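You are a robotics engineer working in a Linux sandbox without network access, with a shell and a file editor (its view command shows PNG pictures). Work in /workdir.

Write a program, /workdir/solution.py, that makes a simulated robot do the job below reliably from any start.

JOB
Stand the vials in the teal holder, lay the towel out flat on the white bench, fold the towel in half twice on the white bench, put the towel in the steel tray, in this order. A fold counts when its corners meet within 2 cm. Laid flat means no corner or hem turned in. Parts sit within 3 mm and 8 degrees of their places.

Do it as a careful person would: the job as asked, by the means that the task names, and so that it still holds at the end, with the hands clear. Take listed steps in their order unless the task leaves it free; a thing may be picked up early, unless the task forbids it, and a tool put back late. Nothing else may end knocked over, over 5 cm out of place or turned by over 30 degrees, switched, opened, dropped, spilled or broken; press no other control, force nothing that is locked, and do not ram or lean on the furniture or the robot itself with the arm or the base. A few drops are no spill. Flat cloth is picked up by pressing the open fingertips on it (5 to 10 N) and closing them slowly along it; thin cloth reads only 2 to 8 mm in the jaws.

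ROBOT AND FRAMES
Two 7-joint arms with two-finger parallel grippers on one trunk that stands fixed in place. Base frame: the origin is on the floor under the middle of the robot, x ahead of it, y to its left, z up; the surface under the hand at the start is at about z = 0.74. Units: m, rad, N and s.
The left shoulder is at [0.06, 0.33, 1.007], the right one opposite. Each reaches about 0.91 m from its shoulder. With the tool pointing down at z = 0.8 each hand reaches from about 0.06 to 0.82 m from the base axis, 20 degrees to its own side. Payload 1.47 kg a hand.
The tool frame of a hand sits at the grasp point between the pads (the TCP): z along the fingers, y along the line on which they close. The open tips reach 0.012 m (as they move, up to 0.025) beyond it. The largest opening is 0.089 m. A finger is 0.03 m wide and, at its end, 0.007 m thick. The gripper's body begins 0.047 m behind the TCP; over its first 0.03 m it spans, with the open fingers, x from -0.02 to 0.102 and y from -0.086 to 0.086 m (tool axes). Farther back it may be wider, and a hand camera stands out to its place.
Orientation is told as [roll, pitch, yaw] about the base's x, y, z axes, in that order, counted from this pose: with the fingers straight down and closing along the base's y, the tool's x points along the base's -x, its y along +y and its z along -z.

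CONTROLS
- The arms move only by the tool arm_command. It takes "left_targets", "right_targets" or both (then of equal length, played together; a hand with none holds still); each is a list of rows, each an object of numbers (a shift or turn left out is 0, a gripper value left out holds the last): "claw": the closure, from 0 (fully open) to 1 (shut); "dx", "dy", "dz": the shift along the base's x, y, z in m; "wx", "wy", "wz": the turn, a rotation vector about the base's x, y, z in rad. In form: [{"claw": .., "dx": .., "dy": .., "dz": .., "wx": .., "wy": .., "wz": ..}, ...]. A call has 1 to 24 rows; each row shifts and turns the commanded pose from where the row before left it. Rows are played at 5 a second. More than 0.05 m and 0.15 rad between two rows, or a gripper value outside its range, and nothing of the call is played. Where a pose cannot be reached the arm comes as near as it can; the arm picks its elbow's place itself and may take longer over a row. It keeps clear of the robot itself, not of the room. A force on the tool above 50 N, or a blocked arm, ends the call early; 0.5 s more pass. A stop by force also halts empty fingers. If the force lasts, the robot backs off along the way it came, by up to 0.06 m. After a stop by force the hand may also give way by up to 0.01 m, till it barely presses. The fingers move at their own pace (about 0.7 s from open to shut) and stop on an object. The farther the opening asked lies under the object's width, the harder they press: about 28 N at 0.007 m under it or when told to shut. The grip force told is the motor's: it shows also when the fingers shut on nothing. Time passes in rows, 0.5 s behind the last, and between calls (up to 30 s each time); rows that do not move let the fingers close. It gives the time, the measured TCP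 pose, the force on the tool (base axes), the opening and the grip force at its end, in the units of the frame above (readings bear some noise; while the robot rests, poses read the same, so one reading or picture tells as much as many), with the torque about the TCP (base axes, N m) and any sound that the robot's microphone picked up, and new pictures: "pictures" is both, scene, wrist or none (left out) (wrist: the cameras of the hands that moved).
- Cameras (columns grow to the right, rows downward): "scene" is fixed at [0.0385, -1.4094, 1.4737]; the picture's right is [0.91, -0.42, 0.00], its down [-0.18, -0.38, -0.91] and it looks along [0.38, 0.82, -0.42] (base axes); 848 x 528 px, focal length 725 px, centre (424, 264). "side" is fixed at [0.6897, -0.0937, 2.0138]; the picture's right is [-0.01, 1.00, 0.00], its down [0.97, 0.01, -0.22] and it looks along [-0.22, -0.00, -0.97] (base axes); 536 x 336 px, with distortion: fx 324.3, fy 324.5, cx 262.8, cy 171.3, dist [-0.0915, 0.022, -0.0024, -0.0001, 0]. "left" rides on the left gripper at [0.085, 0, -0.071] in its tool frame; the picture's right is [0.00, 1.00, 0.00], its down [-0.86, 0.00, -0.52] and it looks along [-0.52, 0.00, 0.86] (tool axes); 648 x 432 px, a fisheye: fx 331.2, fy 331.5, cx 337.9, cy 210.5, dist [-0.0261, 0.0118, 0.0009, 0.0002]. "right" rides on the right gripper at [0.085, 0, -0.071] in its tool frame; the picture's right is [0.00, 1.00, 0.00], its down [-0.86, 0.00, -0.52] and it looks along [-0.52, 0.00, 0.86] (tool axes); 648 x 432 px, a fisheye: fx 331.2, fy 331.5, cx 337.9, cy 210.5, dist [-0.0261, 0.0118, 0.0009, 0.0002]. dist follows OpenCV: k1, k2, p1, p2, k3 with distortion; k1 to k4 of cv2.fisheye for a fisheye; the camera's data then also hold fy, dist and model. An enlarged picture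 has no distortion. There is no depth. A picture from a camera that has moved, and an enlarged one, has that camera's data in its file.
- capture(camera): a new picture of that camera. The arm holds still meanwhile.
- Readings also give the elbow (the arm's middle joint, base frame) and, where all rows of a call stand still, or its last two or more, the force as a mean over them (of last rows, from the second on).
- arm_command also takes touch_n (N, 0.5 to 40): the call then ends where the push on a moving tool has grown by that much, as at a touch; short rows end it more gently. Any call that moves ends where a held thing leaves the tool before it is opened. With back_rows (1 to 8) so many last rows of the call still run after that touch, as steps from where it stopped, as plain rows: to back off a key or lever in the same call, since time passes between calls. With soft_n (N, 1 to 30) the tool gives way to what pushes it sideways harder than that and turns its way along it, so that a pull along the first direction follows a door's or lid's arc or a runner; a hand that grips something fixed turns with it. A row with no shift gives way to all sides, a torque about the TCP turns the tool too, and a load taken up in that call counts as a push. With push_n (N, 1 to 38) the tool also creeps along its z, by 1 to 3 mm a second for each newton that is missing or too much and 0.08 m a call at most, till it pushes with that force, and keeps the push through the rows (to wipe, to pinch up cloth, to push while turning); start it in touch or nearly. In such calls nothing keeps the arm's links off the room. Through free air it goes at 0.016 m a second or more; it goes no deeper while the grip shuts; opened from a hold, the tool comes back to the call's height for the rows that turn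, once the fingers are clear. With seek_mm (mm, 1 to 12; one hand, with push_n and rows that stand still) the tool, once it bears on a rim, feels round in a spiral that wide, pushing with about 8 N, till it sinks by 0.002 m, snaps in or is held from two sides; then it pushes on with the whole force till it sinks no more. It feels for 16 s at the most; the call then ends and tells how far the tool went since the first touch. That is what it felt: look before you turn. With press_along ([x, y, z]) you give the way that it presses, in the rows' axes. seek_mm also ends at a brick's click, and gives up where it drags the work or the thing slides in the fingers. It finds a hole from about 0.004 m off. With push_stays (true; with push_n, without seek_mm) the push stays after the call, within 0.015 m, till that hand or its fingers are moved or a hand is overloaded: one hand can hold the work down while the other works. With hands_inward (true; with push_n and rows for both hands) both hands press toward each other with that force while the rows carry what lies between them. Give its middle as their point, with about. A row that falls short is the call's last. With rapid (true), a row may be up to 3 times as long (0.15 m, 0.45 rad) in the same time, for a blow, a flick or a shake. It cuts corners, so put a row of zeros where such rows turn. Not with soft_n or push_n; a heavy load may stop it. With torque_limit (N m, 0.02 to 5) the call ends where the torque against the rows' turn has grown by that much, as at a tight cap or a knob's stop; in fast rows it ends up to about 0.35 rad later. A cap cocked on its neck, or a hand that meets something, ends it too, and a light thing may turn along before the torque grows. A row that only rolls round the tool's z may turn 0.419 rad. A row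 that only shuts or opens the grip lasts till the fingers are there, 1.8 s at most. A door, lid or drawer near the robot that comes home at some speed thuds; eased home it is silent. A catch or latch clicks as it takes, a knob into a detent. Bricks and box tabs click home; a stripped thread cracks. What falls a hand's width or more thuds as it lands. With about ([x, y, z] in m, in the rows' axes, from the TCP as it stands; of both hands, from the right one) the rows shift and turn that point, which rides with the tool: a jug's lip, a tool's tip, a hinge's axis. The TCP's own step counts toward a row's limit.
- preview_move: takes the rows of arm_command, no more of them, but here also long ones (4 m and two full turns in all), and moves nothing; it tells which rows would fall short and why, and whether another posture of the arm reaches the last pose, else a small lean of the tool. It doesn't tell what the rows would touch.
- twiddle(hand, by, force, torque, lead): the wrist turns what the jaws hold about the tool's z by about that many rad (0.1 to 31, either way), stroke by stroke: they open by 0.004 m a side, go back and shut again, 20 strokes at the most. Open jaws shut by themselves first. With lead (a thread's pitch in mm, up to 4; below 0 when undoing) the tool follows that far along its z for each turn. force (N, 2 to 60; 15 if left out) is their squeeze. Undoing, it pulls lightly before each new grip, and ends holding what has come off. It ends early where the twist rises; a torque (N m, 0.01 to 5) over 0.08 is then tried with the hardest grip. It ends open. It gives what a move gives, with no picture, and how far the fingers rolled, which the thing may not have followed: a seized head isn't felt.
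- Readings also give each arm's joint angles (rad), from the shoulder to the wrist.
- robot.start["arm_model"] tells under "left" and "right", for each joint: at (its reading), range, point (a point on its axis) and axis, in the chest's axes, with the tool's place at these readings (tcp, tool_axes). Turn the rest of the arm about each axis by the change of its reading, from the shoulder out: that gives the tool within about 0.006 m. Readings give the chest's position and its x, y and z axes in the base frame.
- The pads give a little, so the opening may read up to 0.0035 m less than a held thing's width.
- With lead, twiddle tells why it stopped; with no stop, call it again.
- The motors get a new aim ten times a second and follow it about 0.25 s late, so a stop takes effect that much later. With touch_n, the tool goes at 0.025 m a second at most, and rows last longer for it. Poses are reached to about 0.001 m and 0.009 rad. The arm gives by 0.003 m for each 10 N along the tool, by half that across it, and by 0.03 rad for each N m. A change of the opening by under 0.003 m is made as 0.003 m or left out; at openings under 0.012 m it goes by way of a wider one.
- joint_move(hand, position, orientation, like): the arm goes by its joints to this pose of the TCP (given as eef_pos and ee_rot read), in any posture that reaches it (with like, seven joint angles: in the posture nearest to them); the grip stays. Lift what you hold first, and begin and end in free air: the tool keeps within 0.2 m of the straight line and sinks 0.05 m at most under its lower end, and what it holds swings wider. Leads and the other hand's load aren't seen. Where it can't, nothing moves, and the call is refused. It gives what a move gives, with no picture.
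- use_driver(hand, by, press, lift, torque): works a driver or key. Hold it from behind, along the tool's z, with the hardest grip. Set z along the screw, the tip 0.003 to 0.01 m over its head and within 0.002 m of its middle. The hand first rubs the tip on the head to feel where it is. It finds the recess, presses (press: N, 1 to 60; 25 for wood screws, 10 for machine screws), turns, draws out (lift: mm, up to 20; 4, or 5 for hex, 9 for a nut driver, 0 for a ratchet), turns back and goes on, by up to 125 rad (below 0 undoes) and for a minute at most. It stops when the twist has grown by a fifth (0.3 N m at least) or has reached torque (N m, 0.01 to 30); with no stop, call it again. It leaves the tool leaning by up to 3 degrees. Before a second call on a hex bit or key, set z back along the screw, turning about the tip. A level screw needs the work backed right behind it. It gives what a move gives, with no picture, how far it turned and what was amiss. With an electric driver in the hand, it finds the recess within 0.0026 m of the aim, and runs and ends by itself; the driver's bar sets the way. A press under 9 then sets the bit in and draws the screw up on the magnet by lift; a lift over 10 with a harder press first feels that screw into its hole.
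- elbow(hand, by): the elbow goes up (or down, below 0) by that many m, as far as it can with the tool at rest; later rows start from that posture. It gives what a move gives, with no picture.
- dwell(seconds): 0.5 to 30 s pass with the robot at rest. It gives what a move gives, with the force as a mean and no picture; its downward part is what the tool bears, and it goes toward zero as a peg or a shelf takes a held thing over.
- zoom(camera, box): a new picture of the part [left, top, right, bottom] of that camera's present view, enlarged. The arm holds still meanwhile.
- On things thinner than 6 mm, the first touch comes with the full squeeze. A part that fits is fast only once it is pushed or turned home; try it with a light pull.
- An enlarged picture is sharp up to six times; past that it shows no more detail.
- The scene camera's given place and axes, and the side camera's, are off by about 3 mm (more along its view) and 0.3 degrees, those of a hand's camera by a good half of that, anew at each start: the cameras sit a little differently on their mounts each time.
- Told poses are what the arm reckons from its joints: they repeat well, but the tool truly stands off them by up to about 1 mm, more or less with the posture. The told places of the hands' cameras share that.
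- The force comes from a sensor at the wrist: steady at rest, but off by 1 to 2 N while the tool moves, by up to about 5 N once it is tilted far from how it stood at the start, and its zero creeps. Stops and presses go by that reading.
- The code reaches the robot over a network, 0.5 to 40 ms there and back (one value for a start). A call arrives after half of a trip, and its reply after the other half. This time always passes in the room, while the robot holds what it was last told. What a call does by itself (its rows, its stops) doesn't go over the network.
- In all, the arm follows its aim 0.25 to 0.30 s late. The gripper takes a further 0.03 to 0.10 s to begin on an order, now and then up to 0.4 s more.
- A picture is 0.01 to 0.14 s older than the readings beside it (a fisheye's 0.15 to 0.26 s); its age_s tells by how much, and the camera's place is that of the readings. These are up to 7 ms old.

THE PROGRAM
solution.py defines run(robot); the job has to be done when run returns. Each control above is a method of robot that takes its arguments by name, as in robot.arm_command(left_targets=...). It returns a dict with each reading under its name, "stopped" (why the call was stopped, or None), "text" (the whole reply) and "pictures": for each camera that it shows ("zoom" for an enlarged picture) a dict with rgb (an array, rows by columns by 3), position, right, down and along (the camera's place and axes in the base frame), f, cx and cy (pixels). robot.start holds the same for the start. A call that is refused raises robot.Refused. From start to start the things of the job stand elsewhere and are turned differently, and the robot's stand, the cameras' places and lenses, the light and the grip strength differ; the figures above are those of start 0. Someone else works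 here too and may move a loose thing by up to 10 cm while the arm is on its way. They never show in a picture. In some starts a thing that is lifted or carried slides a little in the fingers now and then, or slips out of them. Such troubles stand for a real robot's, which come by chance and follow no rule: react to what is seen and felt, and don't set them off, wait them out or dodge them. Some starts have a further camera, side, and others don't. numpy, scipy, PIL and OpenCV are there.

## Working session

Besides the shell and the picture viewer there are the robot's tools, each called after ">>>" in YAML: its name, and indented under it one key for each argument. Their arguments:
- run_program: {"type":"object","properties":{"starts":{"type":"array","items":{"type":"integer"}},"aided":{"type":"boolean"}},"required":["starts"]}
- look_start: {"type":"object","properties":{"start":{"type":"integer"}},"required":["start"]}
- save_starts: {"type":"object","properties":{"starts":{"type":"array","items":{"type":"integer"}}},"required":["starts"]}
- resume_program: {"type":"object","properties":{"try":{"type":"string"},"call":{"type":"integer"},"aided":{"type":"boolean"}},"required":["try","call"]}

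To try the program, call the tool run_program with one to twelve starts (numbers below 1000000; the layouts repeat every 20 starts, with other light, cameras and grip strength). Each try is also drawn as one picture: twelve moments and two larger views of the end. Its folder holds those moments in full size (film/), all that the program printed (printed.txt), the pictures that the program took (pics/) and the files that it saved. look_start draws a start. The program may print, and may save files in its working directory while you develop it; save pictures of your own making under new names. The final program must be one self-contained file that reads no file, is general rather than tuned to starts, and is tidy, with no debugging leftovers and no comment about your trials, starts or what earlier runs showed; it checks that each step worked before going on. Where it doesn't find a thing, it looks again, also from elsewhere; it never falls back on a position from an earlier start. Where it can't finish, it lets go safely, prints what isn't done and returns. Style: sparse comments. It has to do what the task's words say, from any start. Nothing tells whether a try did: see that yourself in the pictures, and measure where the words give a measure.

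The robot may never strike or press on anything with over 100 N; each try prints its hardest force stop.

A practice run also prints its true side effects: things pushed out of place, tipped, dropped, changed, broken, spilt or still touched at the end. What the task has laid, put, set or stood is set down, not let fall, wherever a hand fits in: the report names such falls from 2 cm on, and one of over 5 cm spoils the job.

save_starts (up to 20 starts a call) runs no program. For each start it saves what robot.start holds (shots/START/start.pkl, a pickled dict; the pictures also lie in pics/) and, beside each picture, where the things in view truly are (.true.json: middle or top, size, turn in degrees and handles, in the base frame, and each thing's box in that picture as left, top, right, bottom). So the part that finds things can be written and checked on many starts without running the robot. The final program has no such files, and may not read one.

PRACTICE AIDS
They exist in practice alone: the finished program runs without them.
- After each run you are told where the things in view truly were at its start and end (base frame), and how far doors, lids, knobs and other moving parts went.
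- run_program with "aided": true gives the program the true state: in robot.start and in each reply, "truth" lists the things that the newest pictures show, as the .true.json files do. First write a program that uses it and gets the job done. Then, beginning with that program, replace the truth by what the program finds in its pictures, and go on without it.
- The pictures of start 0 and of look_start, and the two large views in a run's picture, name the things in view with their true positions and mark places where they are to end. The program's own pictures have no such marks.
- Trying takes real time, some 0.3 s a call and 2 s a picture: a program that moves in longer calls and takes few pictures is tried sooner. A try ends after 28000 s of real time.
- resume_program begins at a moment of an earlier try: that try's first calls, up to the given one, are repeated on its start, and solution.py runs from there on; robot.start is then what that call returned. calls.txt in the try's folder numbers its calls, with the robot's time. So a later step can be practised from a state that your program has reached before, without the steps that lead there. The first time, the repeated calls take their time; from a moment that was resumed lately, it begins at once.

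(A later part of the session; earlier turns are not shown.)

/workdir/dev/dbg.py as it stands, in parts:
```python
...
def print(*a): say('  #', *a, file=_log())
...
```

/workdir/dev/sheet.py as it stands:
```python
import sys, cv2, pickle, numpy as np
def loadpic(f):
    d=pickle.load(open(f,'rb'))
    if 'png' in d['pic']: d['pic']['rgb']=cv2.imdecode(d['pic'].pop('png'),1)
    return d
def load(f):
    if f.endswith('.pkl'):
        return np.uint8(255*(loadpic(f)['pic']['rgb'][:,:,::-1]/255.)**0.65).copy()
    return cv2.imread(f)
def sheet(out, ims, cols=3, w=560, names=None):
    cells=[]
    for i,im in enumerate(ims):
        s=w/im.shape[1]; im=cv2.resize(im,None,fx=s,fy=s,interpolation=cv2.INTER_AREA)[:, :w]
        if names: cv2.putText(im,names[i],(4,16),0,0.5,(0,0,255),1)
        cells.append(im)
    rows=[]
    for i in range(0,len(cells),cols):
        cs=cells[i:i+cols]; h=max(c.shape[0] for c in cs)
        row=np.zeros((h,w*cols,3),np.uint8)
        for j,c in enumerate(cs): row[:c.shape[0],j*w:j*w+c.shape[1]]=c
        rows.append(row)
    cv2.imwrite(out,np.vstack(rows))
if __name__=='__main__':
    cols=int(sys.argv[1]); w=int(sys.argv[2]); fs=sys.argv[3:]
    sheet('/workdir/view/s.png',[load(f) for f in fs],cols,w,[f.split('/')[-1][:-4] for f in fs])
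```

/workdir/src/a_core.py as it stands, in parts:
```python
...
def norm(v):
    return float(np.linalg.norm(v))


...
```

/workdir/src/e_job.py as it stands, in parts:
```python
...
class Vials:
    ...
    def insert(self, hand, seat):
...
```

>>> run_program:
  starts: [780,781,782,783,784,785,787,791,792,795,799,819]

```text
start 780: the program ran to its end; ended at 378 s after 205 calls; force stops 0; side effects: none; picture: runs/114_start780/film.png
truly, at the start (base frame, m): spore vial middle [0.261, 0.24, 0.774], turned -90.0 degrees; spore vial middle [0.261, 0.195, 0.774], turned -90.0 degrees; spore vial middle [0.261, 0.15, 0.774], turned -90.0 degrees; towel middle [0.473, 0.19, 0.761], its own corners [[0.473, 0.168, 0.741], [0.423, 0.067, 0.75], [0.546, 0.221, 0.741], [0.496, 0.336, 0.741]], 24% lying open; white bench top [0.543, -0.105, 0.74], turned -90.0 degrees; tray top [0.427, -0.415, 0.744], turned -90.0 degrees
truly, at the end (base frame, m): spore vial middle [0.281, -0.372, 0.774], turned -90.0 degrees; spore vial middle [0.282, -0.417, 0.774], turned -89.0 degrees; spore vial middle [0.282, -0.462, 0.774], turned -91.0 degrees; towel middle [0.423, -0.416, 0.747], its own corners [[0.34, -0.326, 0.748], [0.337, -0.333, 0.75], [0.342, -0.331, 0.745], [0.343, -0.329, 0.747]], 27% lying open; white bench top [0.543, -0.105, 0.74], turned -90.0 degrees; tray top [0.425, -0.416, 0.744], turned -90.0 degrees; steel tray middle [0.407, -0.416, 0.76], turned -90.0 degrees

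start 781: the program ran to its end; ended at 307 s after 170 calls; force stops 0; side effects: none; picture: runs/114_start781/film.png
truly, at the start (base frame, m): spore vial middle [0.261, 0.34, 0.774], turned -90.0 degrees; spore vial middle [0.261, 0.295, 0.774], turned -90.0 degrees; spore vial middle [0.261, 0.25, 0.774], turned -90.0 degrees; towel middle [0.473, 0.29, 0.761], its own corners [[0.473, 0.268, 0.741], [0.423, 0.167, 0.75], [0.546, 0.321, 0.741], [0.496, 0.436, 0.741]], 24% lying open; white bench top [0.543, -0.005, 0.74], turned -90.0 degrees; tray top [0.427, -0.315, 0.744], turned -90.0 degrees; steel tray middle [0.409, -0.315, 0.76], turned -90.0 degrees
truly, at the end (base frame, m): spore vial middle [0.283, -0.27, 0.774], turned -108.0 degrees; spore vial middle [0.284, -0.316, 0.774], turned -100.0 degrees; spore vial middle [0.284, -0.361, 0.774], turned -90.0 degrees; towel middle [0.428, -0.316, 0.747], its own corners [[0.339, -0.232, 0.752], [0.337, -0.238, 0.754], [0.34, -0.237, 0.745], [0.338, -0.233, 0.747]], 26% lying open; white bench top [0.543, -0.005, 0.74], turned -90.0 degrees; tray top [0.427, -0.315, 0.744], turned -90.0 degrees; steel tray middle [0.409, -0.315, 0.76], turned -90.0 degrees

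start 782: the program ran to its end; ended at 322 s after 170 calls; force stops 0; side effects: none; picture: runs/114_start782/film.png
truly, at the start (base frame, m): spore vial middle [0.261, 0.34, 0.774], turned -90.0 degrees; spore vial middle [0.261, 0.295, 0.774], turned -90.0 degrees; spore vial middle [0.261, 0.25, 0.774], turned -90.0 degrees; towel middle [0.473, 0.29, 0.761], its own corners [[0.473, 0.268, 0.741], [0.423, 0.167, 0.75], [0.546, 0.321, 0.741], [0.496, 0.436, 0.741]], 24% lying open; white bench top [0.543, -0.005, 0.74], turned -90.0 degrees; tray top [0.427, -0.315, 0.744], turned -90.0 degrees; measuring flask middle [0.809, 0.395, 0.845], turned -80.0 degrees; steel tray middle [0.409, -0.315, 0.76], turned -90.0 degrees; measuring cylinder middle [0.809, 0.615, 0.865], turned -100.0 degrees
truly, at the end (base frame, m): spore vial middle [0.284, -0.27, 0.774], turned -88.0 degrees; spore vial middle [0.284, -0.316, 0.774], turned -101.0 degrees; spore vial middle [0.285, -0.361, 0.774], turned -101.0 degrees; towel middle [0.429, -0.314, 0.747], its own corners [[0.344, -0.226, 0.752], [0.342, -0.232, 0.754], [0.346, -0.231, 0.745], [0.346, -0.226, 0.747]], 27% lying open; white bench top [0.543, -0.005, 0.74], turned -90.0 degrees; tray top [0.427, -0.315, 0.744], turned -90.0 degrees; steel tray middle [0.409, -0.315, 0.76], turned -90.0 degrees

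start 783: the program ran to its end; ended at 318 s after 170 calls; force stops 1, the hardest at 50 N; side effects: none; picture: runs/114_start783/film.png
truly, at the start (base frame, m): spore vial middle [0.261, 0.34, 0.774], turned -90.0 degrees; spore vial middle [0.261, 0.295, 0.774], turned -90.0 degrees; spore vial middle [0.261, 0.25, 0.774], turned -90.0 degrees; towel middle [0.473, 0.29, 0.761], its own corners [[0.473, 0.268, 0.741], [0.423, 0.167, 0.75], [0.546, 0.321, 0.741], [0.496, 0.436, 0.741]], 24% lying open; white bench top [0.543, -0.005, 0.74], turned -90.0 degrees; tray top [0.427, -0.315, 0.744], turned -90.0 degrees; steel tray middle [0.409, -0.315, 0.76], turned -90.0 degrees
truly, at the end (base frame, m): spore vial middle [0.284, -0.27, 0.774], turned -85.0 degrees; spore vial middle [0.285, -0.316, 0.774], turned -90.0 degrees; spore vial middle [0.285, -0.361, 0.774], turned -89.0 degrees; towel middle [0.435, -0.315, 0.747], its own corners [[0.343, -0.23, 0.75], [0.343, -0.235, 0.752], [0.348, -0.238, 0.745], [0.349, -0.233, 0.747]], 27% lying open; white bench top [0.543, -0.005, 0.74], turned -90.0 degrees; tray top [0.427, -0.316, 0.744], turned -90.0 degrees; steel tray middle [0.409, -0.316, 0.76], turned -90.0 degrees

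start 784: the program ran to its end; ended at 348 s after 190 calls; force stops 0; side effects: none; picture: runs/114_start784/film.png
truly, at the start (base frame, m): spore vial middle [0.361, 0.24, 0.774], turned -90.0 degrees; spore vial middle [0.361, 0.195, 0.774], turned -90.0 degrees; spore vial middle [0.361, 0.15, 0.774], turned -90.0 degrees; towel middle [0.573, 0.19, 0.761], its own corners [[0.573, 0.168, 0.741], [0.523, 0.067, 0.75], [0.646, 0.221, 0.741], [0.596, 0.336, 0.741]], 24% lying open; white bench top [0.643, -0.105, 0.74], turned -90.0 degrees; tray top [0.527, -0.415, 0.744], turned -90.0 degrees; steel tray middle [0.509, -0.415, 0.76], turned -90.0 degrees
truly, at the end (base frame, m): spore vial middle [0.384, -0.37, 0.774], turned -90.0 degrees; spore vial middle [0.384, -0.415, 0.774], turned -90.0 degrees; spore vial middle [0.384, -0.46, 0.774], turned -89.0 degrees; towel middle [0.526, -0.415, 0.747], its own corners [[0.437, -0.33, 0.751], [0.435, -0.339, 0.753], [0.439, -0.334, 0.745], [0.44, -0.331, 0.746]], 26% lying open; white bench top [0.643, -0.105, 0.74], turned -90.0 degrees; tray top [0.527, -0.415, 0.744], turned -90.0 degrees; steel tray middle [0.509, -0.415, 0.76], turned -90.0 degrees

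start 785: the program ran to its end; ended at 311 s after 167 calls; force stops 0; side effects: none; picture: runs/114_start785/film.png
truly, at the start (base frame, m): spore vial middle [0.261, 0.24, 0.774], turned -90.0 degrees; spore vial middle [0.261, 0.195, 0.774], turned -90.0 degrees; spore vial middle [0.261, 0.15, 0.774], turned -90.0 degrees; towel middle [0.473, 0.19, 0.761], its own corners [[0.473, 0.168, 0.741], [0.423, 0.067, 0.75], [0.546, 0.221, 0.741], [0.496, 0.336, 0.741]], 24% lying open; white bench top [0.543, -0.105, 0.74], turned -90.0 degrees; tray top [0.427, -0.415, 0.744], turned -90.0 degrees; steel tray middle [0.409, -0.415, 0.76], turned -90.0 degrees
truly, at the end (base frame, m): spore vial middle [0.283, -0.371, 0.774], turned -91.0 degrees; spore vial middle [0.284, -0.417, 0.774], turned -90.0 degrees; spore vial middle [0.283, -0.462, 0.774], turned -90.0 degrees; towel middle [0.432, -0.41, 0.747], its own corners [[0.341, -0.327, 0.745], [0.34, -0.332, 0.754], [0.345, -0.332, 0.745], [0.346, -0.326, 0.746]], 26% lying open; white bench top [0.543, -0.105, 0.74], turned -90.0 degrees; tray top [0.427, -0.416, 0.744], turned -90.0 degrees; steel tray middle [0.409, -0.416, 0.76], turned -90.0 degrees

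start 787: the program ran to its end; ended at 408 s after 227 calls; force stops 0; side effects: none; picture: runs/114_start787/film.png
truly, at the start (base frame, m): spore vial middle [0.261, 0.34, 0.774], turned -90.0 degrees; spore vial middle [0.261, 0.295, 0.774], turned -90.0 degrees; spore vial middle [0.261, 0.25, 0.774], turned -90.0 degrees; towel middle [0.473, 0.29, 0.761], its own corners [[0.473, 0.268, 0.741], [0.423, 0.167, 0.75], [0.546, 0.321, 0.741], [0.496, 0.436, 0.741]], 24% lying open; white bench top [0.543, -0.005, 0.74], turned -90.0 degrees; tray top [0.427, -0.315, 0.744], turned -90.0 degrees; measuring flask middle [0.809, 0.395, 0.845], turned -80.0 degrees; steel tray middle [0.409, -0.315, 0.76], turned -90.0 degrees; measuring cylinder middle [0.809, 0.615, 0.865], turned -100.0 degrees
truly, at the end (base frame, m): spore vial middle [0.284, -0.27, 0.774], turned -64.0 degrees; spore vial middle [0.283, -0.315, 0.774], turned -65.0 degrees; spore vial middle [0.284, -0.361, 0.774], turned -79.0 degrees; towel middle [0.429, -0.314, 0.747], its own corners [[0.341, -0.232, 0.75], [0.338, -0.235, 0.75], [0.342, -0.234, 0.745], [0.344, -0.23, 0.746]], 27% lying open; white bench top [0.543, -0.005, 0.74], turned -90.0 degrees; tray top [0.427, -0.315, 0.744], turned -90.0 degrees; steel tray middle [0.409, -0.315, 0.76], turned -90.0 degrees

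start 791: the program ran to its end; ended at 397 s after 221 calls; force stops 0; side effects: none; picture: runs/114_start791/film.png
truly, at the start (base frame, m): spore vial middle [0.411, 0.29, 0.774], turned -90.0 degrees; spore vial middle [0.411, 0.245, 0.774], turned -90.0 degrees; spore vial middle [0.411, 0.2, 0.774], turned -90.0 degrees; towel middle [0.623, 0.24, 0.761], its own corners [[0.623, 0.218, 0.741], [0.573, 0.117, 0.75], [0.696, 0.271, 0.741], [0.646, 0.386, 0.741]], 24% lying open; white bench top [0.693, -0.055, 0.74], turned -90.0 degrees; tray top [0.577, -0.365, 0.744], turned -90.0 degrees; steel tray middle [0.559, -0.365, 0.76], turned -90.0 degrees
truly, at the end (base frame, m): spore vial middle [0.434, -0.321, 0.774], turned 36.0 degrees; spore vial middle [0.434, -0.365, 0.774], turned -90.0 degrees; spore vial middle [0.434, -0.411, 0.774], turned -90.0 degrees; towel middle [0.576, -0.37, 0.747], its own corners [[0.488, -0.288, 0.75], [0.483, -0.295, 0.753], [0.486, -0.295, 0.745], [0.483, -0.293, 0.747]], 26% lying open; white bench top [0.693, -0.055, 0.74], turned -90.0 degrees; tray top [0.577, -0.365, 0.744], turned -90.0 degrees; steel tray middle [0.559, -0.365, 0.76], turned -90.0 degrees

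start 792: the program ran to its end; ended at 314 s after 169 calls; force stops 0; side effects: none; picture: runs/114_start792/film.png
truly, at the start (base frame, m): spore vial middle [0.261, 0.24, 0.774], turned -90.0 degrees; spore vial middle [0.261, 0.195, 0.774], turned -90.0 degrees; spore vial middle [0.261, 0.15, 0.774], turned -90.0 degrees; towel middle [0.473, 0.19, 0.761], its own corners [[0.473, 0.168, 0.741], [0.423, 0.067, 0.75], [0.546, 0.221, 0.741], [0.496, 0.336, 0.741]], 24% lying open; white bench top [0.543, -0.105, 0.74], turned -90.0 degrees; tray top [0.427, -0.415, 0.744], turned -90.0 degrees; measuring flask middle [0.809, 0.295, 0.845], turned -80.0 degrees; measuring cylinder middle [0.809, 0.515, 0.865], turned -100.0 degrees; steel tray middle [0.409, -0.415, 0.76], turned -90.0 degrees
truly, at the end (base frame, m): spore vial middle [0.284, -0.371, 0.774], turned -90.0 degrees; spore vial middle [0.284, -0.415, 0.774], turned -90.0 degrees; spore vial middle [0.284, -0.46, 0.774], turned -88.0 degrees; towel middle [0.428, -0.406, 0.747], its own corners [[0.341, -0.321, 0.752], [0.338, -0.328, 0.755], [0.34, -0.327, 0.745], [0.339, -0.327, 0.747]], 26% lying open; white bench top [0.543, -0.105, 0.74], turned -90.0 degrees; tray top [0.427, -0.415, 0.744], turned -90.0 degrees; steel tray middle [0.409, -0.415, 0.76], turned -90.0 degrees

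start 795: the program ran to its end; ended at 300 s after 163 calls; force stops 0; side effects: none; picture: runs/114_start795/film.png
truly, at the start (base frame, m): spore vial middle [0.411, 0.29, 0.774], turned -90.0 degrees; spore vial middle [0.411, 0.245, 0.774], turned -90.0 degrees; spore vial middle [0.411, 0.2, 0.774], turned -90.0 degrees; towel middle [0.623, 0.24, 0.761], its own corners [[0.623, 0.218, 0.741], [0.573, 0.117, 0.75], [0.696, 0.271, 0.741], [0.646, 0.386, 0.741]], 24% lying open; white bench top [0.693, -0.055, 0.74], turned -90.0 degrees; tray top [0.577, -0.365, 0.744], turned -90.0 degrees; steel tray middle [0.559, -0.365, 0.76], turned -90.0 degrees
truly, at the end (base frame, m): spore vial middle [0.435, -0.319, 0.774], turned -90.0 degrees; spore vial middle [0.434, -0.364, 0.774], turned -90.0 degrees; spore vial middle [0.435, -0.41, 0.774], turned -90.0 degrees; towel middle [0.576, -0.367, 0.747], its own corners [[0.491, -0.281, 0.754], [0.487, -0.287, 0.755], [0.492, -0.287, 0.745], [0.489, -0.284, 0.747]], 26% lying open; white bench top [0.693, -0.055, 0.74], turned -90.0 degrees; tray top [0.577, -0.365, 0.744], turned -90.0 degrees; steel tray middle [0.559, -0.365, 0.76], turned -90.0 degrees

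start 799: the program ran to its end; ended at 354 s after 190 calls; force stops 0; side effects: none; picture: runs/114_start799/film.png
truly, at the start (base frame, m): spore vial middle [0.311, 0.39, 0.774], turned -90.0 degrees; spore vial middle [0.311, 0.345, 0.774], turned -90.0 degrees; spore vial middle [0.311, 0.3, 0.774], turned -90.0 degrees; towel middle [0.523, 0.34, 0.761], its own corners [[0.523, 0.318, 0.741], [0.473, 0.217, 0.75], [0.596, 0.371, 0.741], [0.546, 0.486, 0.741]], 24% lying open; white bench top [0.593, 0.045, 0.74], turned -90.0 degrees; tray top [0.477, -0.265, 0.744], turned -90.0 degrees; steel tray middle [0.459, -0.265, 0.76], turned -90.0 degrees
truly, at the end (base frame, m): spore vial middle [0.334, -0.22, 0.774], turned -90.0 degrees; spore vial middle [0.334, -0.264, 0.774], turned -64.0 degrees; spore vial middle [0.334, -0.31, 0.774], turned -90.0 degrees; towel middle [0.481, -0.262, 0.747], its own corners [[0.393, -0.174, 0.746], [0.391, -0.18, 0.752], [0.397, -0.18, 0.745], [0.398, -0.175, 0.746]], 26% lying open; white bench top [0.593, 0.045, 0.74], turned -90.0 degrees; tray top [0.477, -0.265, 0.744], turned -90.0 degrees; steel tray middle [0.459, -0.265, 0.76], turned -90.0 degrees

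start 819: the program ran to its end; ended at 352 s after 174 calls; force stops 0; side effects: none; picture: runs/114_start819/film.png
truly, at the start (base frame, m): spore vial middle [0.311, 0.39, 0.774], turned -90.0 degrees; spore vial middle [0.311, 0.345, 0.774], turned -90.0 degrees; spore vial middle [0.311, 0.3, 0.774], turned -90.0 degrees; towel middle [0.523, 0.34, 0.761], its own corners [[0.523, 0.318, 0.741], [0.473, 0.217, 0.75], [0.596, 0.371, 0.741], [0.546, 0.486, 0.741]], 24% lying open; white bench top [0.593, 0.045, 0.74], turned -90.0 degrees; tray top [0.477, -0.265, 0.744], turned -90.0 degrees; steel tray middle [0.459, -0.265, 0.76], turned -90.0 degrees; funnel lid middle [0.324, 0.775, 0.752], turned -90.0 degrees
truly, at the end (base frame, m): spore vial middle [0.328, -0.227, 0.774], turned -89.0 degrees; spore vial middle [0.328, -0.272, 0.774], turned -100.0 degrees; spore vial middle [0.329, -0.317, 0.774], turned -116.0 degrees; towel middle [0.472, -0.27, 0.747], its own corners [[0.384, -0.186, 0.751], [0.382, -0.193, 0.753], [0.384, -0.191, 0.745], [0.383, -0.187, 0.747]], 26% lying open; white bench top [0.593, 0.045, 0.74], turned -90.0 degrees; tray top [0.472, -0.271, 0.744], turned -89.0 degrees; steel tray middle [0.454, -0.271, 0.76], turned -89.0 degrees
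```

```bash
cd /workdir && cat runs/114*/printed.txt | head; PACK=1 COLS=10 python3 dev/ustory.py runs/114*; python3 - <<'E'
import numpy as np, itertools
C={780:[[0.34,-0.326,0.748],[0.337,-0.333,0.75],[0.342,-0.331,0.745],[0.343,-0.329,0.747]],
781:[[0.339,-0.232,0.752],[0.337,-0.238,0.754],[0.34,-0.237,0.745],[0.338,-0.233,0.747]],
782:[[0.344,-0.226,0.752],[0.342,-0.232,0.754],[0.346,-0.231,0.745],[0.346,-0.226,0.747]],
783:[[0.343,-0.23,0.75],[0.343,-0.235,0.752],[0.348,-0.238,0.745],[0.349,-0.233,0.747]],
784:[[0.437,-0.33,0.751],[0.435,-0.339,0.753],[0.439,-0.334,0.745],[0.44,-0.331,0.746]],
785:[[0.341,-0.327,0.745],[0.34,-0.332,0.754],[0.345,-0.332,0.745],[0.346,-0.326,0.746]],
787:[[0.341,-0.232,0.75],[0.338,-0.235,0.75],[0.342,-0.234,0.745],[0.344,-0.23,0.746]],
791:[[0.488,-0.288,0.75],[0.483,-0.295,0.753],[0.486,-0.295,0.745],[0.483,-0.293,0.747]],
792:[[0.341,-0.321,0.752],[0.338,-0.328,0.755],[0.34,-0.327,0.745],[0.339,-0.327,0.747]],
795:[[0.491,-0.281,0.754],[0.487,-0.287,0.755],[0.492,-0.287,0.745],[0.489,-0.284,0.747]],
799:[[0.393,-0.174,0.746],[0.391,-0.18,0.752],[0.397,-0.18,0.745],[0.398,-0.175,0.746]],
819:[[0.384,-0.186,0.751],[0.382,-0.193,0.753],[0.384,-0.191,0.745],[0.383,-0.187,0.747]]}
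for k,c in C.items():
    c=np.array(c); print(k, round(1e3*max(np.linalg.norm(a-b) for a,b in itertools.combinations(c,2)),1), end=' | ')
print()
for s in (782,783,819,791,799,787,784):
    L=[l.split() for l in open(f'/workdir/runs/114_start{s}/calls.txt') if l[0].isdigit()]
    t=[0]+[float(l[1]) for l in L]
    print(s, ' '.join(('[%s]'%l[0] if l[3]=='capture' else ('J' if l[3]=='joint_move' else '')+'%.1f'%(t[i+1]-t[i]))+('!'+' '.join(l[4:]) if len(l)>4 else '') for i,l in enumerate(L[:(999 if s<784 else 95)])))
E
ls runs/114_start783 runs/114_start783/film; for s in 782 783; do ls runs/114_start$s/pics/*.png | xargs -n1 basename | cut -c1-5 | tr '\n' ' '; echo; done
```

```text
780 85 sh0.484 [230 314 212 269] r50 m67 | 780 112 sh0.854 [324 296 366 345] r40 m16 | 780 134 sh0.871 [347 315 341 332] r16 m9 | 780 155 sh0.941 [344 351 347 348] r3 m8 | 780 203 sh0.246 [174 179 179 178] r2 m4 | 780 243 sh0.260 [179 182 187 182] r1 m6 | 
781 86 sh0.470 [205 328  70 316] r20 m52 | 781 112 sh0.971 [348 354 356 356] r3 m9 | 781 163 sh0.253 [183 181 177 180] r2 m5 | 781 203 sh0.246 [184 180 174 172] r2 m4 | 
782 86 sh0.479 [249 331 146 284] r14 m55 | 782 114 sh0.964 [354 349 352 352] r2 m6 | 782 164 sh0.253 [181 178 178 183] r2 m4 | 782 204 sh0.245 [175 170 184 179] r2 m5 | 
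783 88 sh0.499 [277 311 129 262] r18 m33 | 783 114 sh0.975 [357 351 353 354] r2 m6 | 783 164 sh0.253 [173 187 185 177] r2 m6 | 783 204 sh0.247 [187 178 177 170] r1 m5 | 
784 85 sh0.538 [283 323 157 275] r20 m33 | 784 112 sh0.950 [352 355 350 342] r7 m11 | 784 135 sh0.955 [355 343 353 352] r5 m7 | 784 185 sh0.250 [174 180 183 181] r2 m5 | 784 225 sh0.261 [188 185 178 181] r1 m5 | 
785 86 sh0.433 [247 265 158 222] r16 m41 | 785 108 sh0.956 [353 345 353 350] r2 m8 | 785 159 sh0.257 [178 178 191 181] r2 m7 | 785 199 sh0.254 [184 182 177 180] r2 m6 | 
787 133 sh0.404 [198 268 118 244] r15 m46 | 787 159 sh0.958 [353 354 352 346] r3 m10 | 787 180 sh0.968 [355 349 355 353] r5 m7 | 787 229 sh0.256 [179 181 186 181] r2 m7 | 787 267 sh0.249 [185 179 181 171] r2 m5 | 
791 148 sh0.474 [238 277 138 242] r13 m31 | 791 174 sh0.955 [351 352 349 349] r4 m8 | 791 222 sh0.242 [178 172 181 175] r2 m5 | 791 261 sh0.251 [182 177 179 180] r2 m4 | 
792 86 sh0.501 [303 293 232 208] r18 m38 | 792 113 sh0.967 [358 350 355 348] r4 m6 | 792 163 sh0.254 [184 181 176 183] r2 m5 | 792 203 sh0.254 [181 177 182 182] r1 m3 | 
795 84 sh0.472 [291 272 244 193] r12 m46 | 795 106 sh0.972 [358 349 354 353] r2 m7 | 795 156 sh0.255 [181 181 181 181] r2 m6 | 795 195 sh0.253 [183 180 177 181] r2 m5 | 
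799 91 sh0.528 [251 303 149 272] r18 m40 | 799 117 sh0.956 [351 348 356 348] r2 m13 | 799 139 sh0.970 [358 348 356 352] r4 m8 | 799 188 sh0.257 [179 181 189 179] r3 m6 | 799 227 sh0.248 [186 179 177 171] r2 m4 | 
819 93 sh0.436 [280 251 221 183] r12 m39 | 819 119 sh0.984 [356 351 359 356] r2 m7 | 819 167 sh0.259 [182 180 186 181] r2 m6 | 819 206 sh0.251 [185 182 178 174] r2 m4 | 
780 7.9 | 781 9.5 | 782 10.0 | 783 10.7 | 784 11.7 | 785 11.7 | 787 8.8 | 791 9.1 | 792 10.2 | 795 11.2 | 799 10.5 | 819 8.5 | 
782 2.8 4.4 2.2 [4] [5] 2.9 J2.7 3.6 [9] 1.4 1.1 1.4 4.7 [14] 1.6 3.2 0.9 1.2 3.9 [20] 1.5 1.1 1.4 4.6 [25] 1.5 3.2 1.0 1.1 4.0 [31] 1.4 1.0 1.3 4.6 [36] 1.6 3.2 0.9 1.2 3.2 [42] [43] 3.3 4.2 1.0 [47] [48] 2.8 2.5 [51] [52] 1.6 0.7 1.2 1.2 5.5 1.4 4.2 5.3 1.4 5.4 3.2 2.1 3.2 0.9 [67] [68] 2.6 2.4 [71] [72] 1.6 0.8 0.7 0.8 1.0 1.1 5.6 1.4 3.0 0.8 5.4 1.4 1.1 2.2 2.1 2.4 0.9 [90] [91] 2.9 2.4 [94] [95] 1.6 0.8 1.1 1.4 5.6 1.3 5.5 1.1 0.7 5.6 1.7 1.0 2.0 3.5 [110] 1.4 1.4 2.4 1.7 2.0 2.2 3.3 2.2 2.6 2.3 3.4 [122] 2.8 [124] 1.4 2.6 1.5 2.8 0.9 3.7 2.4 1.0 [133] [134] 2.9 [136] 1.6 0.8 1.2 0.9 1.0 5.5 1.0 1.2 1.5 [146] J3.3 1.3 1.8 2.0 3.9 1.6 1.6 2.1 2.2 1.2 8.4 2.1 2.6 [160] 6.0 0.9 1.8 [164] 4.2 3.0 3.6 J3.6 [169] [170]
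783 2.6 3.5 2.2 [4] [5] 2.9 J2.7 3.6 [9] 1.4 1.2 1.3 4.4 [14] 1.4 3.2 0.9 1.2 3.9 [20] 1.4 1.1 1.4 4.3 [25] 1.4 3.0 0.9 1.2 3.9 [31] 1.4 1.1 1.4 4.6 [36] 1.3 2.4 1.9 1.0 1.1 3.2 [43] [44] 3.2 3.4 1.8 [48] [49] 2.8 2.4 [52] [53] 1.6 0.7 1.2 1.1 5.6 1.3 4.2 6.1 1.4 6.2 3.0 2.7 3.1 1.0 [68] [69] 2.5 3.4 [72] [73] 1.6 0.7 0.8 1.1 1.2 5.6 1.3 3.5 0.7 5.4 2.1 2.0 2.1 2.0 2.3 1.0 [90] [91] 3.3 2.4 [94] [95] 1.6 0.7 1.2 1.2 5.5 1.4 5.4 0.9 0.8 5.5 1.7 1.0 2.2 3.5 [110] 1.2 1.4 2.4 1.7 2.0 2.1 3.4 2.3 2.8 2.3 3.4 [122] 2.8 [124] 1.3 2.6 1.4 2.7 0.8 3.9 2.4 0.9 [133] [134] 2.9 [136] 1.5 0.8 1.2 0.9 1.0 5.5 1.1 1.2 1.3 [146] J3.2 1.3 1.4 1.9 4.0 1.5 1.8 2.2 2.1 1.2 3.7 2.2 2.6 [160] 5.6 0.7 1.8 [164] 4.2 2.4 3.5 J3.8 [169] [170]
819 2.4 3.4 1.3 [4] [5] 3.0 3.5 [8] 1.4 1.1 1.4 4.2 [13] 1.6 2.5 1.4 1.4 18.2 1.4 1.1 5.4 0.8 [23] 1.4 1.2 1.3 4.6 [28] 1.4 3.2 1.2 1.1 4.0 [34] 1.4 1.0 1.5 4.6 [39] 1.4 3.2 0.9 1.2 3.0 3.3 1.4 [47] [48] 3.2 4.2 0.9 [52] [53] 2.7 2.5 [56] [57] 1.6 0.8 1.1 5.6 5.6 1.3 3.6 5.3 1.4 5.4 3.3 2.7 2.5 1.7 J3.0 [73] [74] 2.7 2.6 [77] [78] 1.6 1.0 0.7 5.6 1.2 5.5 1.4 3.3 0.8 5.4 1.3 1.2 2.3 2.0 2.3 1.0 [95]
791 1.8 [2] [3] 3.0 J2.0 3.5 [7] 1.4 1.2 1.3 4.4 [12] 1.4 3.1 1.2 1.1 3.9 [18] 1.4 1.2 1.3 4.4 [23] 1.3 3.2 0.9 1.1 4.2 [29] 1.3 1.2 1.3 2.8 1.1 1.1 3.4 [37] [38] 3.5 J2.0 2.4 3.1 0.9 J2.2 [45] 1.3 [47] 3.2 1.6 3.3 1.0 1.1 2.8 2.7 1.4 0.9 2.2 1.3 1.0 3.3 1.9 3.1 0.9 1.2 3.5 3.8 2.1 [68] [69] 3.4 J2.0 4.7 3.2 0.9 [75] 1.6 [77] 1.0 J2.1 5.3 0.7 [82] 1.4 1.2 1.5 2.8 [87] 1.3 3.0 0.9 1.2 3.3 [93] [94] 2.4
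799 2.0 3.5 1.4 [4] [5] 2.9 3.6 [8] 1.4 0.9 1.4 4.1 [13] 1.6 3.1 1.0 1.1 5.4 0.7 [20] 1.4 1.1 1.4 4.5 [25] 1.4 3.2 0.9 1.2 3.9 [31] 1.4 1.2 1.3 4.4 [36] 1.5 3.2 0.9 1.2 3.7 3.4 2.1 [44] [45] 3.4 4.1 1.0 [49] [50] 2.8 2.7 [53] [54] 1.6 0.8 1.5 1.8 5.5 1.5 4.2 6.1 1.4 5.4 3.6 2.8 2.5 1.7 J3.1 [70] [71] 2.7 2.5 [74] [75] 1.6 0.7 0.8 1.3 1.2 5.5 1.4 3.2 0.7 5.4 1.3 1.3 2.1 2.0 2.4 0.9 [92] [93] 3.0 [95]
787 2.0 3.5 1.4 [4] [5] 3.0 J3.1 3.5 [9] 1.4 1.2 1.3 2.7 1.1 1.2 3.1 [17] [18] 3.3 2.0 3.4 0.9 [23] 1.5 [25] 1.0 5.4 0.8 [29] 1.3 1.2 1.6 1.4 1.2 1.1 3.2 [37] [38] 3.4 1.8 3.3 1.0 [43] 1.4 [45] 1.0 5.3 0.8 [49] 1.4 1.1 1.6 2.5 [54] 1.6 3.0 0.9 1.2 3.9 [60] 1.4 1.2 1.3 4.6 [65] 1.5 3.0 1.0 1.1 4.1 [71] 1.4 1.1 1.4 4.5 [76] 1.5 2.9 1.0 1.1 3.2 [82] [83] 4.3 4.2 1.0 [87] [88] 2.9 2.4 [91] [92] 1.6 0.7 1.2
784 1.8 [2] [3] 3.0 J3.0 3.5 [7] 1.4 1.2 1.3 4.6 [12] 1.6 3.0 1.0 1.2 4.0 [18] 1.4 1.2 1.3 4.6 [23] 1.6 3.2 1.0 1.2 3.9 [29] 1.4 1.2 1.3 4.6 [34] 1.5 3.2 0.9 1.2 3.2 [40] [41] 3.0 4.0 1.0 J2.5 [46] [47] 2.8 2.4 [50] [51] 1.6 0.8 1.2 1.7 5.6 1.4 3.3 5.4 1.3 5.5 2.3 2.3 2.4 1.0 [66] [67] 2.5 2.7 [70] [71] 1.6 0.8 0.8 0.8 1.1 1.2 5.6 1.4 3.2 0.7 5.4 1.2 1.4 2.2 2.2 2.4 0.9 [89] [90] 3.3 [92] [93] 1.6 0.9
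runs/114_start783:
calls.txt
film
film.png
pics
printed.txt
solution.py

runs/114_start783/film:
00_0s.png
01_18s.png
02_37s.png
03_64s.png
04_81s.png
05_104s.png
06_127s.png
07_156s.png
08_185s.png
09_234s.png
10_279s.png
11_318s.png
000_l 000_r 000_s 000_s 005_l 006_r 012_r 018_r 026_r 032_r 040_r 046_r 053_l 054_r 060_l 061_r 065_l 066_r 085_l 086_r 090_l 091_r 113_l 114_r 117_l 118_r 136_l 150_l 153_l 163_l 164_r 166_r 177_l 193_l 197_l 203_l 204_r 
000_l 000_r 000_s 000_s 005_l 006_r 012_r 018_r 026_r 032_r 040_r 046_r 055_l 056_r 061_l 062_r 066_l 067_r 087_l 088_r 092_l 093_r 113_l 114_r 117_l 118_r 136_l 150_l 153_l 163_l 164_r 166_r 177_l 193_l 197_l 203_l 204_r 
```

View /workdir/view/s.png

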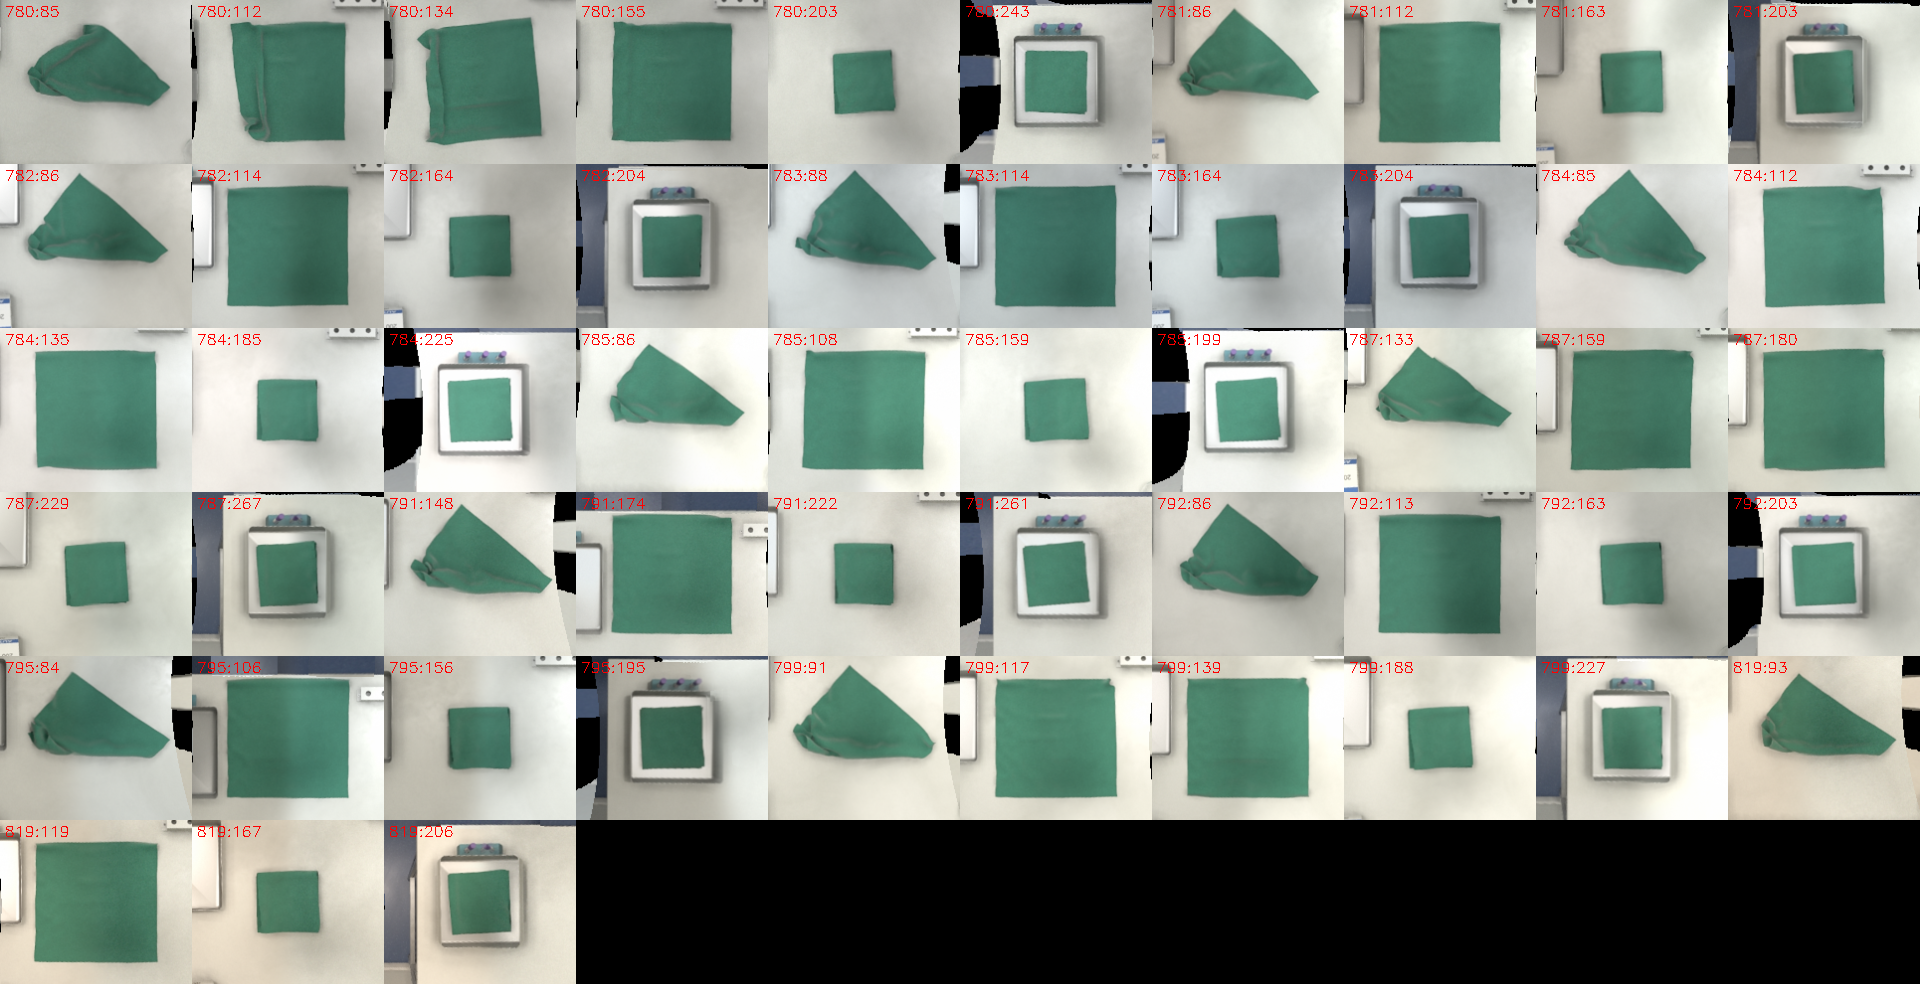

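```bash
cd /workdir && python3 - <<'E'
import sys, glob, cv2; sys.path.insert(0,'dev')
from sheet import sheet
def P(s): return [f for f in sorted(glob.glob(f'runs/114_start{s}/pics/*.png')) if '/000_' not in f]
fs=[P(783)[5],'runs/114_start783/film/03_64s.png',P(783)[7],P(819)[3],P(787)[3],P(787)[8],P(791)[10]]
ims=[cv2.imread(f) for f in fs]; names=[f.split('start')[1] for f in fs]
ims[1]=ims[1][120:360,200:560]
f=[f for f in P(799) if int(f.split('/')[-1][:3])>139 and 'left' in f][0]
im=cv2.imread(f); ims+= [im, cv2.resize(im[110:250,50:260],None,fx=3,fy=3,interpolation=cv2.INTER_CUBIC)]; names+=[f.split('start')[1],'799 corner']
sheet('view/s.png',ims,3,600,names)
E
```

```text
(no output)
```

View /workdir/view/s.png

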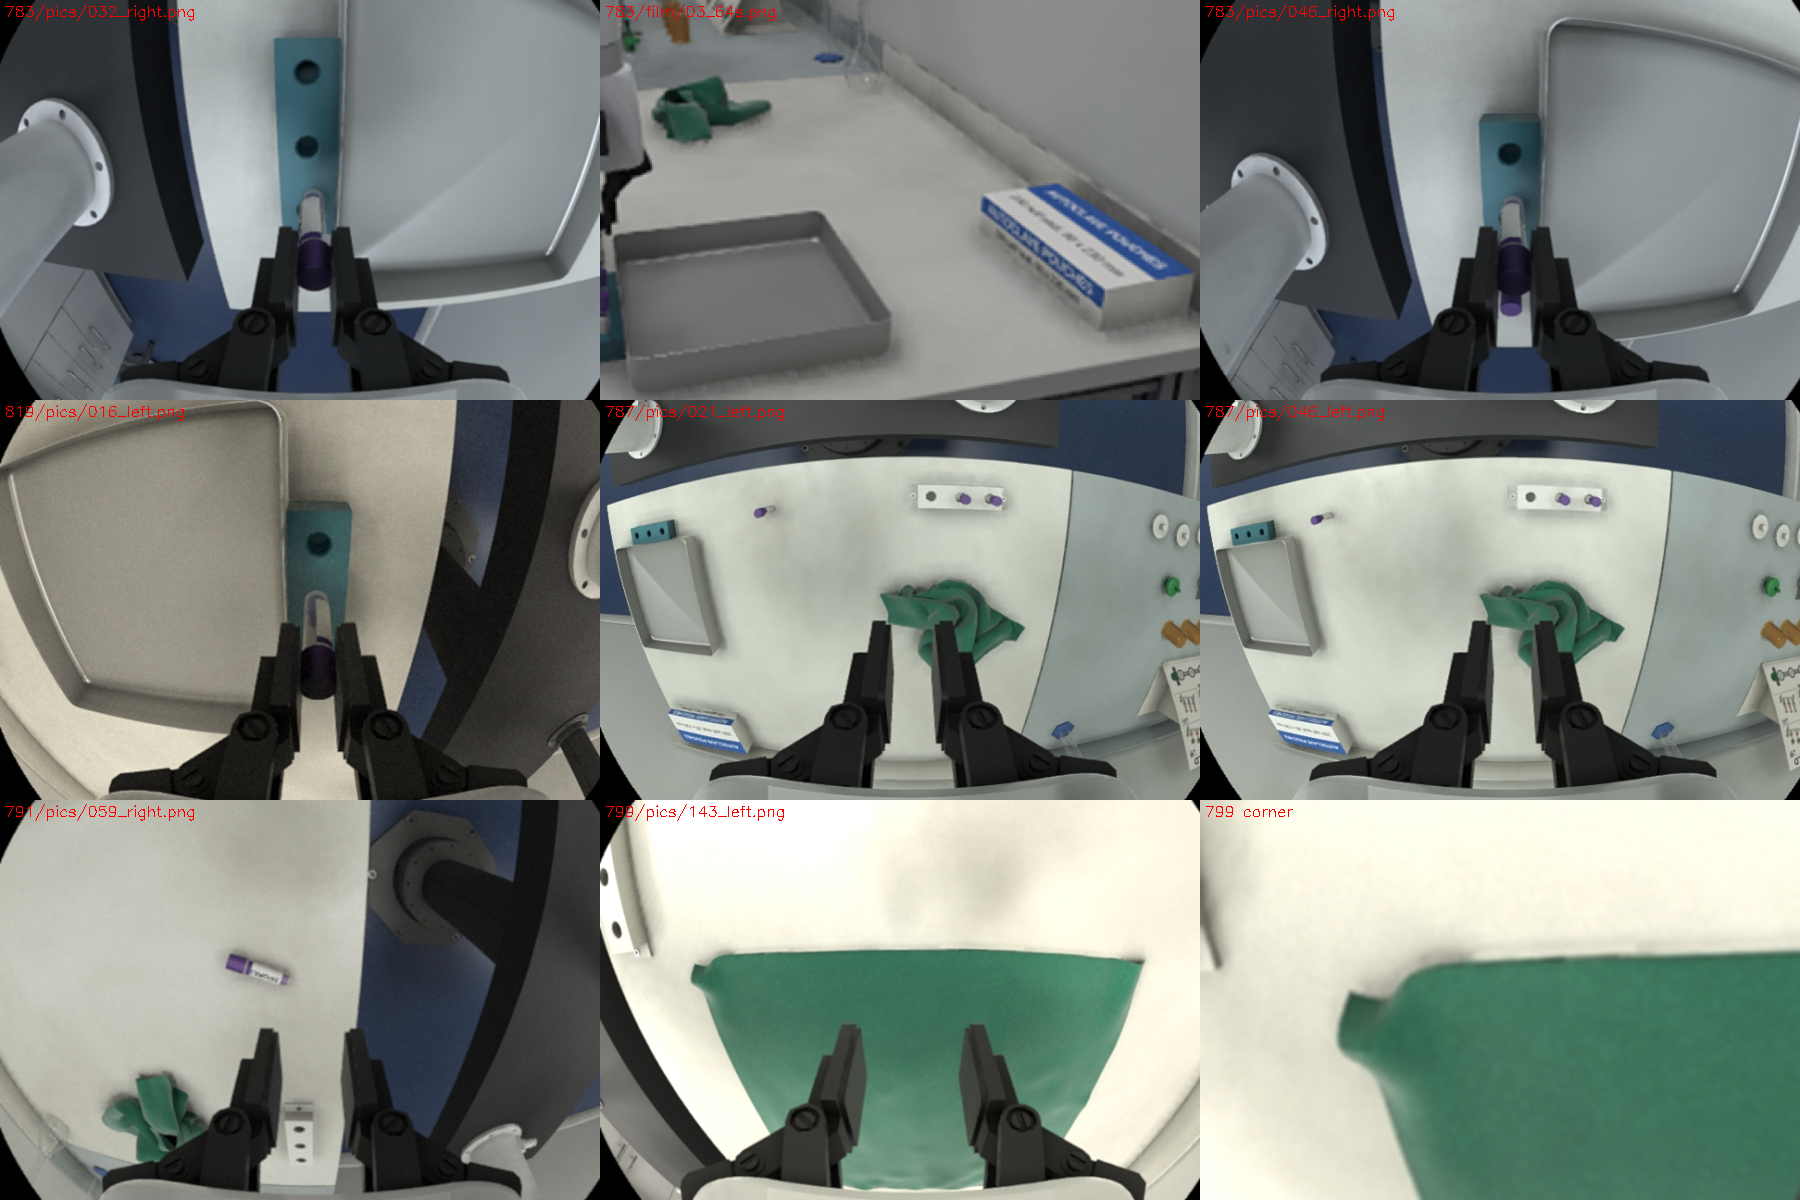

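```bash
cd /workdir && cmp solution.py runs/114_start783/solution.py && echo identical && grep -nE "truth|pickle|[^_]open\(|imwrite|print\(|#" solution.py
```

```text
identical
46:# lean: the way the fingers point from straight down, as a level vector whose length is the angle
881:    inset: float = 0.016  # from the outline to the middle of the fingers
882:    width: float = 0.04  # of the open jaws
883:    bite: float = 0.0  # from an edge that they close across to the inner finger
884:    tilt: float = 0.0  # lowers the outer finger to the bench
886:    draw: float = 0.0  # drawing the top layer back first rolls a crease up off the bench
887:    lift: float = 0.035  # to try the hold
888:    firm: float = 0.0014  # the least that a good hold reads in the jaws
889:    retry: float = 0.0  # how much farther in another try goes, if there is one
1194:        # the lower half slides a little, so its corner is sighted twice on the way
1346:            # a pinch at the very tip curls it, which only suits the corner that is taken again
1545:        print(f"Stopped: {trouble}. Not done: {', '.join(work.to_do)}.")
```

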